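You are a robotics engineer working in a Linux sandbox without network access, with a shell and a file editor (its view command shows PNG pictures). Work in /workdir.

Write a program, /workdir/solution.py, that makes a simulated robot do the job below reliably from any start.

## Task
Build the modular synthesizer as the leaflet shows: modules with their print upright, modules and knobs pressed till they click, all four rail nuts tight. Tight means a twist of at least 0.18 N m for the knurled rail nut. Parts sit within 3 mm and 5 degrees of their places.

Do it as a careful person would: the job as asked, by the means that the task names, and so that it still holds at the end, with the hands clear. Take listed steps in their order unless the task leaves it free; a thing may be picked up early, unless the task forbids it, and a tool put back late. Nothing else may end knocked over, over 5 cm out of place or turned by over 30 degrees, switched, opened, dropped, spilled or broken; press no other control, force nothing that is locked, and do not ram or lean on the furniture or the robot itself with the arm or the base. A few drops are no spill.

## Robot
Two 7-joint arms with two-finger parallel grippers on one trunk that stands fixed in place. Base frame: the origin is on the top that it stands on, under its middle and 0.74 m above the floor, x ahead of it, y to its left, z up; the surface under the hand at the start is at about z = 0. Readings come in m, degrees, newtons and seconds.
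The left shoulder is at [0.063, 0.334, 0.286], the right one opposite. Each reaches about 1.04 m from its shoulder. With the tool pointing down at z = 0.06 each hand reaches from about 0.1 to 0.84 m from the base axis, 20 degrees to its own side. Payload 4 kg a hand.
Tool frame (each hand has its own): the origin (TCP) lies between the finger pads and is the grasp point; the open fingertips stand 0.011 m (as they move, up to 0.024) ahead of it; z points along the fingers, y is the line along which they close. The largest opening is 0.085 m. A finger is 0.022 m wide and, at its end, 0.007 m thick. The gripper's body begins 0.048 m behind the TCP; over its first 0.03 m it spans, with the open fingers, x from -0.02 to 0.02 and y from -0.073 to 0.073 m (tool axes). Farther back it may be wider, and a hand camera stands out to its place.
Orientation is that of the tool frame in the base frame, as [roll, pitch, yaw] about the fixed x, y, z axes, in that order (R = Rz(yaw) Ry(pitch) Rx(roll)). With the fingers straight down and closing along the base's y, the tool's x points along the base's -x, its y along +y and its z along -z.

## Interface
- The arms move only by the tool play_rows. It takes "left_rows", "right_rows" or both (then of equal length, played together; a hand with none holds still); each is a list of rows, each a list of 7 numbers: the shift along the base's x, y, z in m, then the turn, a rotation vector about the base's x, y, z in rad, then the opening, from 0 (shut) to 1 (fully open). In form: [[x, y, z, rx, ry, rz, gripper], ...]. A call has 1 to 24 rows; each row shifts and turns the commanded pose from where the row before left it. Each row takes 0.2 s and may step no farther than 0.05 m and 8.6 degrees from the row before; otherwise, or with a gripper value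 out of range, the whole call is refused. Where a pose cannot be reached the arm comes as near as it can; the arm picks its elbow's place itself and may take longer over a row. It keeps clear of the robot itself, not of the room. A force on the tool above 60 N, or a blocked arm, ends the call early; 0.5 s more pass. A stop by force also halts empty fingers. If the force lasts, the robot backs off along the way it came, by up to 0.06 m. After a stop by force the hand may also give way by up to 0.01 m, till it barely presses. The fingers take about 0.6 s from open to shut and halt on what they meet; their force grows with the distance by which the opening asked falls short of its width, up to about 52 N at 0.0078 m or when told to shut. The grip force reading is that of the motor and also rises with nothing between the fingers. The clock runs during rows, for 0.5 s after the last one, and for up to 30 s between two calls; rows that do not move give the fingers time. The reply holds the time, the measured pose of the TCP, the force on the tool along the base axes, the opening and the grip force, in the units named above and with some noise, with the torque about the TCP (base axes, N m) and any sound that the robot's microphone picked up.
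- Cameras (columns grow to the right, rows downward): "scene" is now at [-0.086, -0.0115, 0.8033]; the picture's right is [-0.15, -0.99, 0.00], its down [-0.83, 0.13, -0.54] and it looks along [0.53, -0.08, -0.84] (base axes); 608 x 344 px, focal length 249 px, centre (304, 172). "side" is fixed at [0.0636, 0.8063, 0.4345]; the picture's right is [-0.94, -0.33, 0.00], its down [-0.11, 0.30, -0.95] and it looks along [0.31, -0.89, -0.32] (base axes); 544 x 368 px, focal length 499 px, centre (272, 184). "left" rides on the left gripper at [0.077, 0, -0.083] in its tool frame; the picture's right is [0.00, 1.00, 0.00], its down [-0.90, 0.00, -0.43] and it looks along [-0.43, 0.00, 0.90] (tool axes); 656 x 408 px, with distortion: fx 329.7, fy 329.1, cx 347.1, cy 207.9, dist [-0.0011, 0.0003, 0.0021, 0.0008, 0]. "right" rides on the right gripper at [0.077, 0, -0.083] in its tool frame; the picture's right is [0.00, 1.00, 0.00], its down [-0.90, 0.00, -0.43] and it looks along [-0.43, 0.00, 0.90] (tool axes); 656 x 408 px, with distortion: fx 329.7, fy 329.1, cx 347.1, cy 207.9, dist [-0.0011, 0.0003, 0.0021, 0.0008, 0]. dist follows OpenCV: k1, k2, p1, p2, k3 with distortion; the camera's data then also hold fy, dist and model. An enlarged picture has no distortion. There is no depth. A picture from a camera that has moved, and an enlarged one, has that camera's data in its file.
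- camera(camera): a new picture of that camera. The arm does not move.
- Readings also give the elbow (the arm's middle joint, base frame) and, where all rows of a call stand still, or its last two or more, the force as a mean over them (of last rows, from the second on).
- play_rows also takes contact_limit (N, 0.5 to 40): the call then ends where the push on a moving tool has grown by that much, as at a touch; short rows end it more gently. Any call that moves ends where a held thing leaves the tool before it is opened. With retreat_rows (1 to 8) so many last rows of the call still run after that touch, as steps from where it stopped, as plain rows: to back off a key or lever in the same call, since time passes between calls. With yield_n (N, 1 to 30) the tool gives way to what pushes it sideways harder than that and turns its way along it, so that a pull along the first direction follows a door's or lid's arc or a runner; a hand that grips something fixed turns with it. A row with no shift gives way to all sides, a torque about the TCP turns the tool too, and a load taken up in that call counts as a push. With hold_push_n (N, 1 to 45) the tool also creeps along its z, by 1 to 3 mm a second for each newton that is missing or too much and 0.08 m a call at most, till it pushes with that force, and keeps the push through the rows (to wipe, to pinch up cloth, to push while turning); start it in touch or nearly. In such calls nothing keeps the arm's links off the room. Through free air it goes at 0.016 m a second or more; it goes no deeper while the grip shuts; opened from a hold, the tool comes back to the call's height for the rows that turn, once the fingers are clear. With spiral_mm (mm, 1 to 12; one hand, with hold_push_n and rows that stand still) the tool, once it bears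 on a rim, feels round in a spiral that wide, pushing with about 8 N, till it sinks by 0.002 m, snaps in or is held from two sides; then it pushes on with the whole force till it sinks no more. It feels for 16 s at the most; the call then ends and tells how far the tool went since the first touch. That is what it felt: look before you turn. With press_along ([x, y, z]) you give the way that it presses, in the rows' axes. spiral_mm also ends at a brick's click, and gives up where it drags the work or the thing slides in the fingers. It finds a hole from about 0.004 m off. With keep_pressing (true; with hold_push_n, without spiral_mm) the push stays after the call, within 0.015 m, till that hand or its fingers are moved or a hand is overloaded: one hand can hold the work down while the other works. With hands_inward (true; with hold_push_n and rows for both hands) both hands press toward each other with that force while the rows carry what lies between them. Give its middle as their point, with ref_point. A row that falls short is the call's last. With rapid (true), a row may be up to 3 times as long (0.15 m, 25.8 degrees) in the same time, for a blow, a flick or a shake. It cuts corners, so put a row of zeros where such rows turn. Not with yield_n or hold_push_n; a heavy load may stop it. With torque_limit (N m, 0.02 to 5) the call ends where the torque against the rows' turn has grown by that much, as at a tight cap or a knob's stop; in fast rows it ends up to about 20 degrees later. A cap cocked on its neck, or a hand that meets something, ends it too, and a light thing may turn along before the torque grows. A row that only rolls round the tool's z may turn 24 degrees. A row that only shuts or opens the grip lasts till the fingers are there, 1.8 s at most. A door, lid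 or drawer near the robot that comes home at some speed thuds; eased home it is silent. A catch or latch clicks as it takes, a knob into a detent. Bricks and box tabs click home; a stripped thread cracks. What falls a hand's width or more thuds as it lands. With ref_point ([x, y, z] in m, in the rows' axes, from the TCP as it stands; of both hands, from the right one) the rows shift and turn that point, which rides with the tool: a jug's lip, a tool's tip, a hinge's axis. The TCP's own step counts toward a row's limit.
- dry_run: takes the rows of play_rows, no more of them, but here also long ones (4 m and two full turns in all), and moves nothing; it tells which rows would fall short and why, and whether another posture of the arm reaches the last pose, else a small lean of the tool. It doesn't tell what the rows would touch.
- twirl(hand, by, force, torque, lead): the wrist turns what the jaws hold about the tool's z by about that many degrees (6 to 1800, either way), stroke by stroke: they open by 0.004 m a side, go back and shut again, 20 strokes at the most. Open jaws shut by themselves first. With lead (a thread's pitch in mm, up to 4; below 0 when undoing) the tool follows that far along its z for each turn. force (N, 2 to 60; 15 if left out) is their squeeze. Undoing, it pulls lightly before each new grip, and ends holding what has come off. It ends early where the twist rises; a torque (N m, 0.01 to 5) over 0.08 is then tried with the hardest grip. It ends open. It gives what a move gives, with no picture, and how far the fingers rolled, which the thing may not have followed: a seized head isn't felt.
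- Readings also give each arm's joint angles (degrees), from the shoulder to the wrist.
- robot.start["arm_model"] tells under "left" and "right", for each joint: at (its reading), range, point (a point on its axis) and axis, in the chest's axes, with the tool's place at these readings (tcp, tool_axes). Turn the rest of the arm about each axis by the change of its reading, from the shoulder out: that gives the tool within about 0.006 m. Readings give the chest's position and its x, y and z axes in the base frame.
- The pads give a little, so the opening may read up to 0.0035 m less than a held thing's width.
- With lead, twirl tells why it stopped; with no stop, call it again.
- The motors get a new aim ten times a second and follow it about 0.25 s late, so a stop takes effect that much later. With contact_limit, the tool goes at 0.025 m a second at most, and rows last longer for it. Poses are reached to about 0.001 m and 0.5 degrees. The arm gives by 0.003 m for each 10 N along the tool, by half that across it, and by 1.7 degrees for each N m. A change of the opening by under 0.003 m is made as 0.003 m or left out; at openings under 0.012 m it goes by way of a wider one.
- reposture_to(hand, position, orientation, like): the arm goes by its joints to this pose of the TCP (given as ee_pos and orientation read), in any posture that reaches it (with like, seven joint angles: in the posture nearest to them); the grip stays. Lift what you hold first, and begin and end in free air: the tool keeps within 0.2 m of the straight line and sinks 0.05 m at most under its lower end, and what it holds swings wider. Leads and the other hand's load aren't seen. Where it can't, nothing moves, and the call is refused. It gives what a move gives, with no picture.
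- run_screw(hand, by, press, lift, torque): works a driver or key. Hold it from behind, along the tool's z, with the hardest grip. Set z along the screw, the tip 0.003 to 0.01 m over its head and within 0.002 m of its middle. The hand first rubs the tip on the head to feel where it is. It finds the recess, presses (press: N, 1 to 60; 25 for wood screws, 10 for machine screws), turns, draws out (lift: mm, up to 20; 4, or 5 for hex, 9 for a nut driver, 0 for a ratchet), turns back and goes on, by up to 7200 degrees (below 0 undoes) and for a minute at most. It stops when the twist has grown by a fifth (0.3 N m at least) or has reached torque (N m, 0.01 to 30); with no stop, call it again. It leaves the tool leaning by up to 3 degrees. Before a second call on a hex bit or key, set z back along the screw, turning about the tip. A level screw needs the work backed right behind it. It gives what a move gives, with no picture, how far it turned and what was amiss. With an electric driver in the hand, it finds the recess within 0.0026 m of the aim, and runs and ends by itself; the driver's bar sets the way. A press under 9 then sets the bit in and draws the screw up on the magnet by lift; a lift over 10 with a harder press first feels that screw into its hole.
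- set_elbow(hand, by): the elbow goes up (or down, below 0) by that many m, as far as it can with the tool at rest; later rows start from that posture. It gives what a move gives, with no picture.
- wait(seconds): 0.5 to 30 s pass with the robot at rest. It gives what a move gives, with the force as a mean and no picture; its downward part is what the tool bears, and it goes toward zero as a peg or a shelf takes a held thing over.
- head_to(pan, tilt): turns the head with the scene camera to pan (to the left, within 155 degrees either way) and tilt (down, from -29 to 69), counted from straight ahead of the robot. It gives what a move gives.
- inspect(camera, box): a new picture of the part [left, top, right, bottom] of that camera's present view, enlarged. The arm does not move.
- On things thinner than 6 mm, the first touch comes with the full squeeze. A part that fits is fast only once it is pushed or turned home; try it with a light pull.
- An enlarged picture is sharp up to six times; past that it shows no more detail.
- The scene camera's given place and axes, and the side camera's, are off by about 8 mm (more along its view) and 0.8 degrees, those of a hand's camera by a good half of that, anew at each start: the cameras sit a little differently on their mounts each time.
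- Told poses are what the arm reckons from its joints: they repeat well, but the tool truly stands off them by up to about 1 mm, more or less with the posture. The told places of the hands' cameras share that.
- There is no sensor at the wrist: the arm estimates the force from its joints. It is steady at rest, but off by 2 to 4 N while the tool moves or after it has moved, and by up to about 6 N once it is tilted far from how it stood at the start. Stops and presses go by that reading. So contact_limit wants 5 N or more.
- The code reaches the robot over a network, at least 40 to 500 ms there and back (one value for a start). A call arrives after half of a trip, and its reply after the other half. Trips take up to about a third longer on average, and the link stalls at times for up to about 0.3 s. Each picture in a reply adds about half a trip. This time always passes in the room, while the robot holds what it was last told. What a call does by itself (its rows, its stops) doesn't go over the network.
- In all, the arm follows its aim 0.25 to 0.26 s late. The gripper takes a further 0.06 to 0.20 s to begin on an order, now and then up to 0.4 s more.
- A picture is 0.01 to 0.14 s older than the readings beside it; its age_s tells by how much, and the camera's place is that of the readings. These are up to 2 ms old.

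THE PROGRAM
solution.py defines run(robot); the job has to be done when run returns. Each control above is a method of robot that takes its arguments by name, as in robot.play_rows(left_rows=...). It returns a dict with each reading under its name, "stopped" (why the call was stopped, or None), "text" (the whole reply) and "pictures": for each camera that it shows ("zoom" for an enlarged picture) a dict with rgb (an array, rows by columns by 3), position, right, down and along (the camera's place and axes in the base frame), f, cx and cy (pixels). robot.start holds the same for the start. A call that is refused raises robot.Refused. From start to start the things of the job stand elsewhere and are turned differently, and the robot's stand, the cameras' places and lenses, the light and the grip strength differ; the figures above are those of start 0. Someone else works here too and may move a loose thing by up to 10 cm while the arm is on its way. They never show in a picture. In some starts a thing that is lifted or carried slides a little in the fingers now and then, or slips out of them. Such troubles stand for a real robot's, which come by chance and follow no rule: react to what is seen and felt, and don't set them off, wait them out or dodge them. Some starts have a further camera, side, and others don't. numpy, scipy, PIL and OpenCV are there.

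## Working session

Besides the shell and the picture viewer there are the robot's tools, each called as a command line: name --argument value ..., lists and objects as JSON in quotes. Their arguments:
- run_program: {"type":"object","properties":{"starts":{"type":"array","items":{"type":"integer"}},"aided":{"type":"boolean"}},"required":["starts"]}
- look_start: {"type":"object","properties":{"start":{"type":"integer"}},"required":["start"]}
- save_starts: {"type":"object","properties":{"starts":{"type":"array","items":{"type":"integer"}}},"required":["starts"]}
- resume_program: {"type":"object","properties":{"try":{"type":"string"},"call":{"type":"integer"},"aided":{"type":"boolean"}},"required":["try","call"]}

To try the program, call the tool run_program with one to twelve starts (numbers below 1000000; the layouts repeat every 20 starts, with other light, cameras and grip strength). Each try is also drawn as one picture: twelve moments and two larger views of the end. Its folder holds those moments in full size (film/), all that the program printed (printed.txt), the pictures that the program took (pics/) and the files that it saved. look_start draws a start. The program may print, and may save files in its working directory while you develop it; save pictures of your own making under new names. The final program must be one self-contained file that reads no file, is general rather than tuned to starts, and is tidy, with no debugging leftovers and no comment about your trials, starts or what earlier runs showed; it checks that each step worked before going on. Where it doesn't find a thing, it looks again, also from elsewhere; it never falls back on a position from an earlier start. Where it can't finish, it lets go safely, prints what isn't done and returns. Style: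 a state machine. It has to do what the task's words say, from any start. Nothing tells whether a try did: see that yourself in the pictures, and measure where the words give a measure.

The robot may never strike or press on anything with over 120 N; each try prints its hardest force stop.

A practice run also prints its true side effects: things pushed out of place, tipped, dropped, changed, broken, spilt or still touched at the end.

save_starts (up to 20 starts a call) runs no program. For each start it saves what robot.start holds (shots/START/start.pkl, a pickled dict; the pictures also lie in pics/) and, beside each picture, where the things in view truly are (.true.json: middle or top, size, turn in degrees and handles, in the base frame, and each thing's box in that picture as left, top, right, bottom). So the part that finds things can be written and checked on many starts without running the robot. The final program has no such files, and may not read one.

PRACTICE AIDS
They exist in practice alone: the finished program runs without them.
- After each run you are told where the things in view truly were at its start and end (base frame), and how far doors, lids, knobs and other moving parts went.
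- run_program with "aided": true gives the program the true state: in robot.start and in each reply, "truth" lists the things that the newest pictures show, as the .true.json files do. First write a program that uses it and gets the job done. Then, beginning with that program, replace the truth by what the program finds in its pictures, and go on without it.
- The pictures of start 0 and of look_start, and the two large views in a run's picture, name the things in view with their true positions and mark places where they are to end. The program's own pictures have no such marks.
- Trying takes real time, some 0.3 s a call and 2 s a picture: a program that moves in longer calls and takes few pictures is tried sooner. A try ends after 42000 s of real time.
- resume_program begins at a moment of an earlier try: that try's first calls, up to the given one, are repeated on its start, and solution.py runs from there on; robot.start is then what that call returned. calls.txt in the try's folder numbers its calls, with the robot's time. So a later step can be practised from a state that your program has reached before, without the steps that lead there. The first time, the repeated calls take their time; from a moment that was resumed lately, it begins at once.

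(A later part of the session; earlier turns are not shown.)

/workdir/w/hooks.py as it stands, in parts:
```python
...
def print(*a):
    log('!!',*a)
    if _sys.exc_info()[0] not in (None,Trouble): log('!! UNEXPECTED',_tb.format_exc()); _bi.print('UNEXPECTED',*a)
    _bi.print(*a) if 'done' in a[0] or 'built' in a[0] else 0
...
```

View /workdir/w/end_last.png

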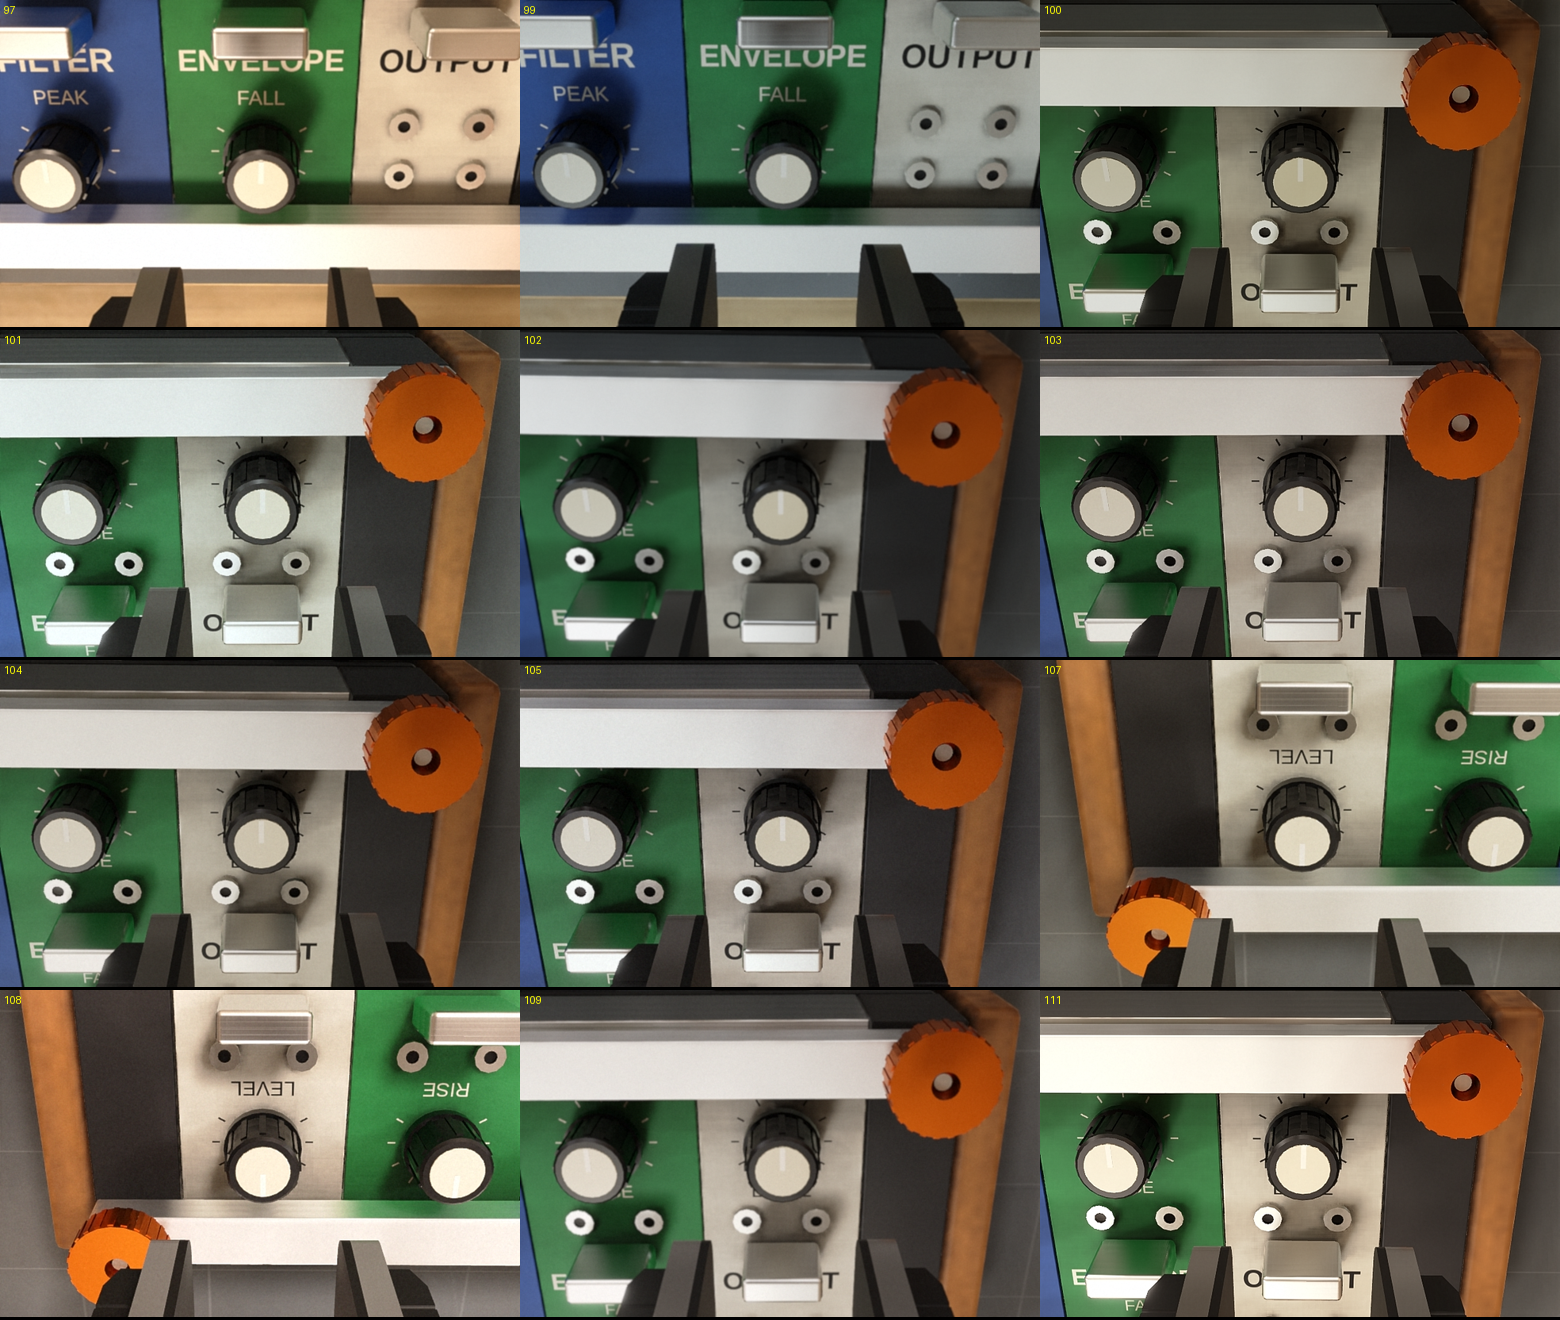

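View /workdir/w/end_prev.png

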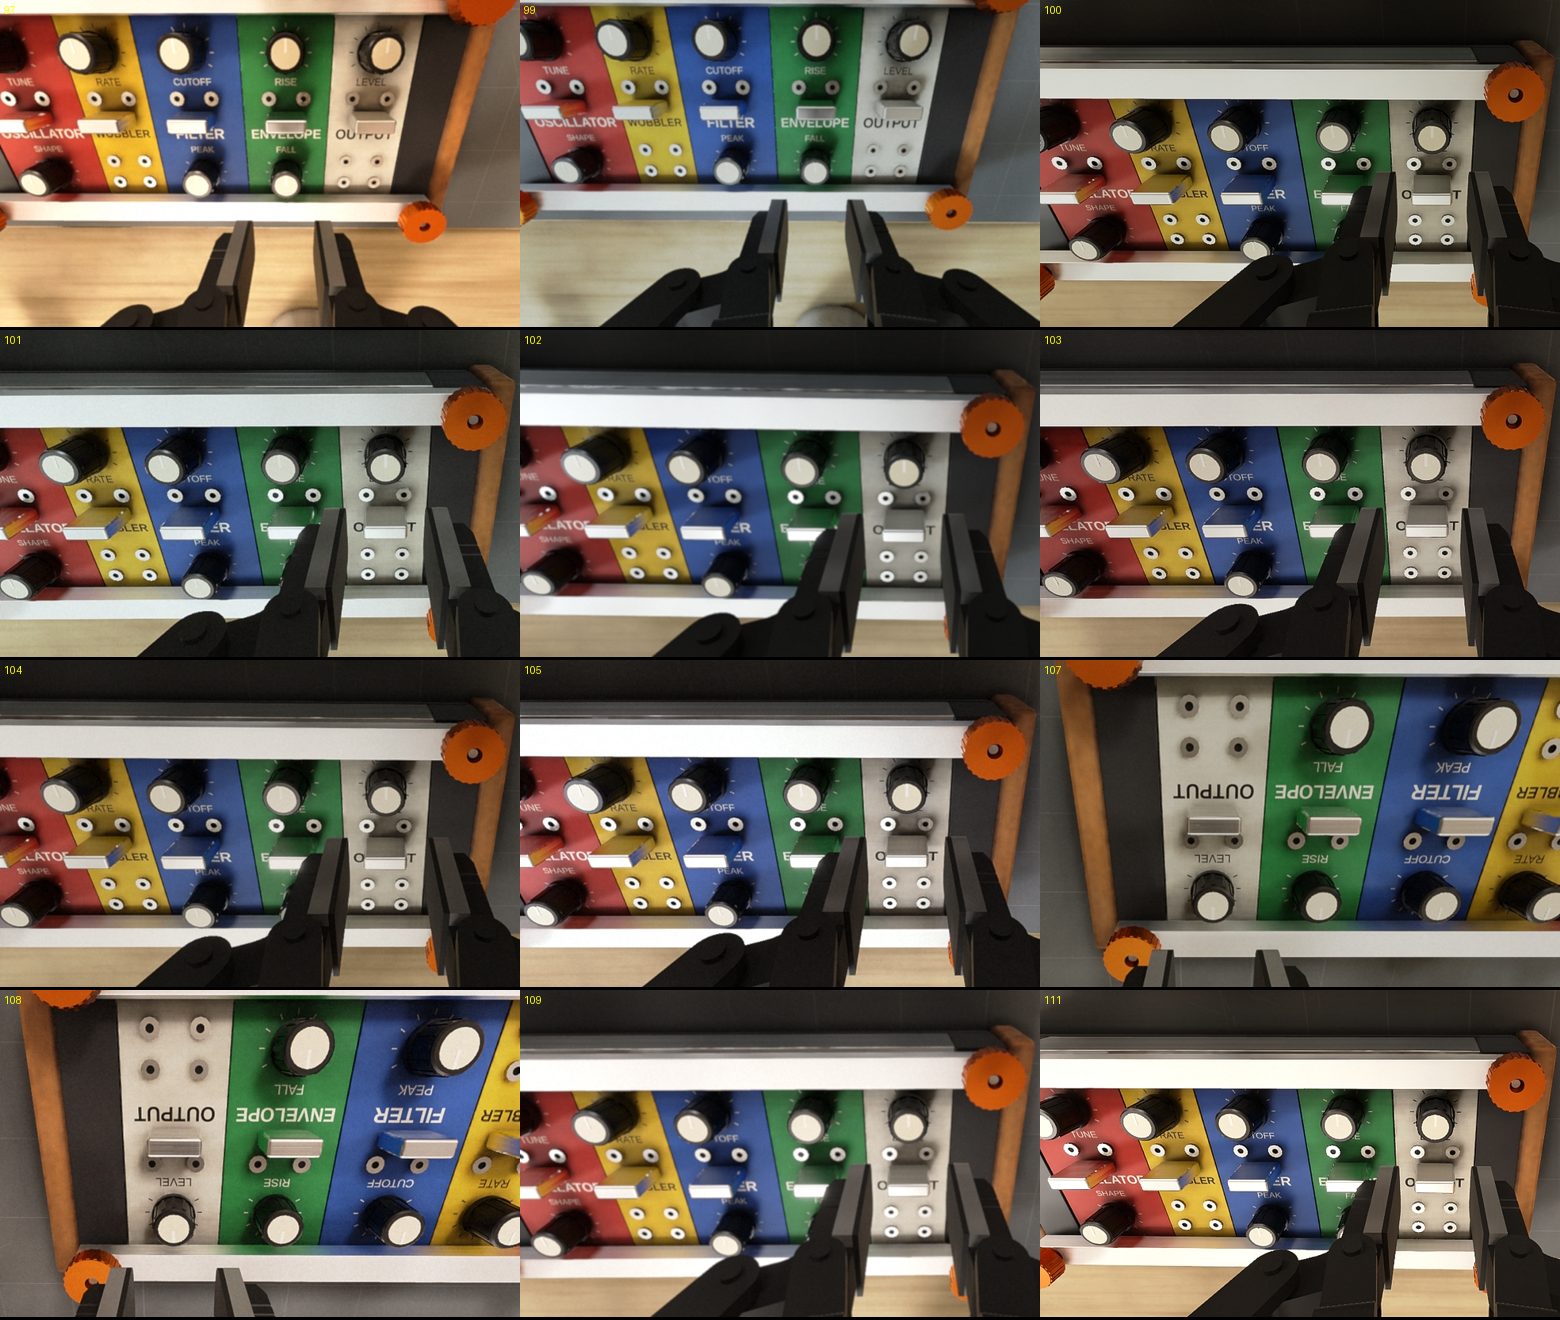

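```bash
cd /workdir && python - <<'E'
import glob,os,json
import numpy as np, cv2
from PIL import Image, ImageDraw
S=[97,99,100,101,102,103,104,105,107,108,109,111]
W,H=520,300
M=Image.new('RGB',(W*3,H*4))
for i,s in enumerate(S):
    f=sorted(glob.glob(f'runs/030_start{s}/film/*.png'))[-1]
    im=Image.open(f).convert('RGB')
    a=np.asarray(im).astype(int)
    hsv=cv2.cvtColor(np.asarray(im),cv2.COLOR_RGB2HSV).astype(int)
    def near(m): return cv2.dilate(m.astype(np.uint8),np.ones((25,25),np.uint8))>0
    blue=(abs(hsv[...,0]-112)<10)&(hsv[...,1]>120)&(hsv[...,2]>50)
    green=(abs(hsv[...,0]-66)<16)&(hsv[...,1]>100)&(hsv[...,2]>40)
    yellow=(abs(hsv[...,0]-23)<6)&(hsv[...,1]>170)&(hsv[...,2]>100)
    sc=cv2.blur((blue&near(green)&near(yellow)).astype(np.float32),(15,15))
    y,x=np.unravel_index(sc.argmax(),sc.shape)
    k=im.width/608
    c=im.crop((int(x-58*k),int(y-33*k),int(x+58*k),int(y+33*k))).resize((W,H),Image.LANCZOS)
    ImageDraw.Draw(c).text((4,4),str(s),fill=(255,255,0))
    M.paste(c,((i%3)*W,(i//3)*H))
    print(s,im.size,x,y)
M.save('w/end_scene.png')
E
cmp solution.py runs/030_start111/solution.py && echo same-as-run; grep -n "open(\|pickle\|imwrite\|np.load\|truth\|import os\|/workdir" solution.py; grep -n -i "#.*\(start [0-9]\|trial\|run [0-9]\|earlier\)" solution.py; sed -n 1,30p solution.py
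```

```text
97 (640, 400) 384 217
99 (640, 400) 394 222
100 (640, 400) 358 222
101 (640, 400) 372 155
102 (640, 400) 362 225
103 (640, 400) 275 224
104 (640, 400) 332 218
105 (640, 400) 381 155
107 (640, 400) 269 226
108 (640, 400) 320 223
109 (640, 400) 376 214
111 (640, 400) 364 222
same-as-run
2473:            self.reopen(place)
2501:                self.reopen(place)
2515:            self.reopen(place).fitted_at = place
2520:    def reopen(self, place):
"""Builds the modular synthesizer: five modules, two clamp rails, four rail nuts, eight knobs.

Lengths are in metres and angles in degrees. Poses are 4 x 4 matrices in the robot's base frame.
"""
import collections
import copy
import enum
import functools
import itertools
import math
import re

import cv2
import numpy as np
from scipy import ndimage
from scipy.optimize import least_squares
from scipy.spatial.transform import Rotation

# ---------------------------------------------------------------- geometry

X, Y, Z = np.eye(3)


def unit(v):
    v = np.asarray(v, float)
    return v / np.maximum(np.linalg.norm(v, axis=-1, keepdims=True), 1e-12)


def wrap(angle, period=360.0):
    return (angle + period / 2) % period - period / 2
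```

View /workdir/w/end_scene.png

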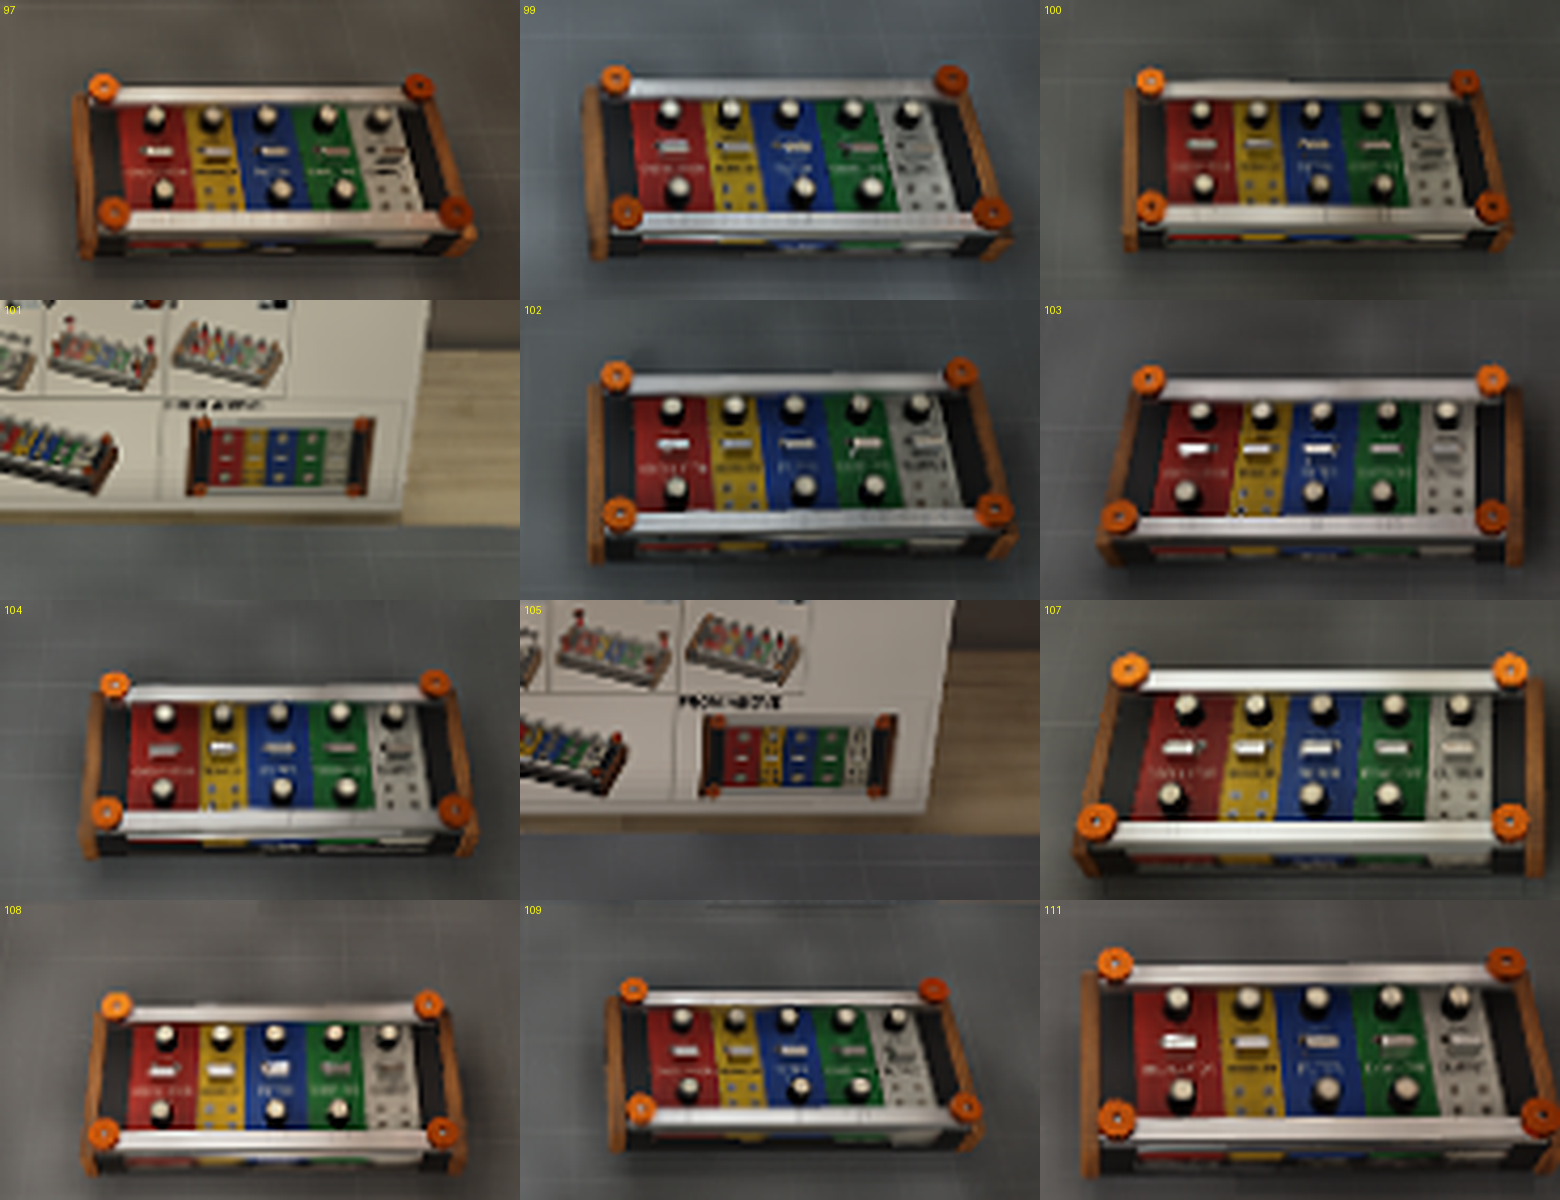

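```bash
cd /workdir && python - <<'E'
import glob
from PIL import Image, ImageDraw
M=Image.new('RGB',(1200,380))
for i,(s,x,y) in enumerate([(101,345,222),(105,358,222)]):
    im=Image.open(sorted(glob.glob(f'runs/030_start{s}/film/*.png'))[-1]).convert('RGB')
    c=im.crop((x-75,y-47,x+75,y+48)).resize((600,380),Image.LANCZOS)
    ImageDraw.Draw(c).text((4,4),str(s),fill=(255,255,0)); M.paste(c,(i*600,0))
M.save('w/end_scene2.png')
E
```

```text
(no output)
```

View /workdir/w/end_scene2.png

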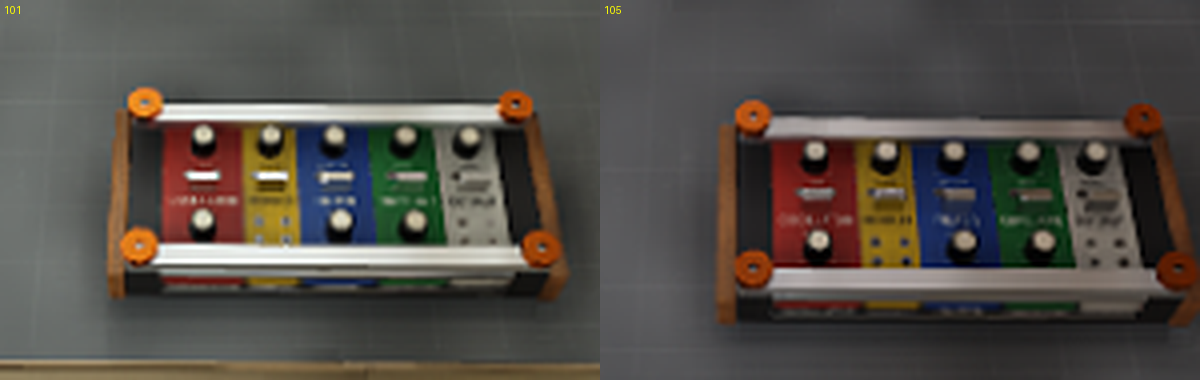

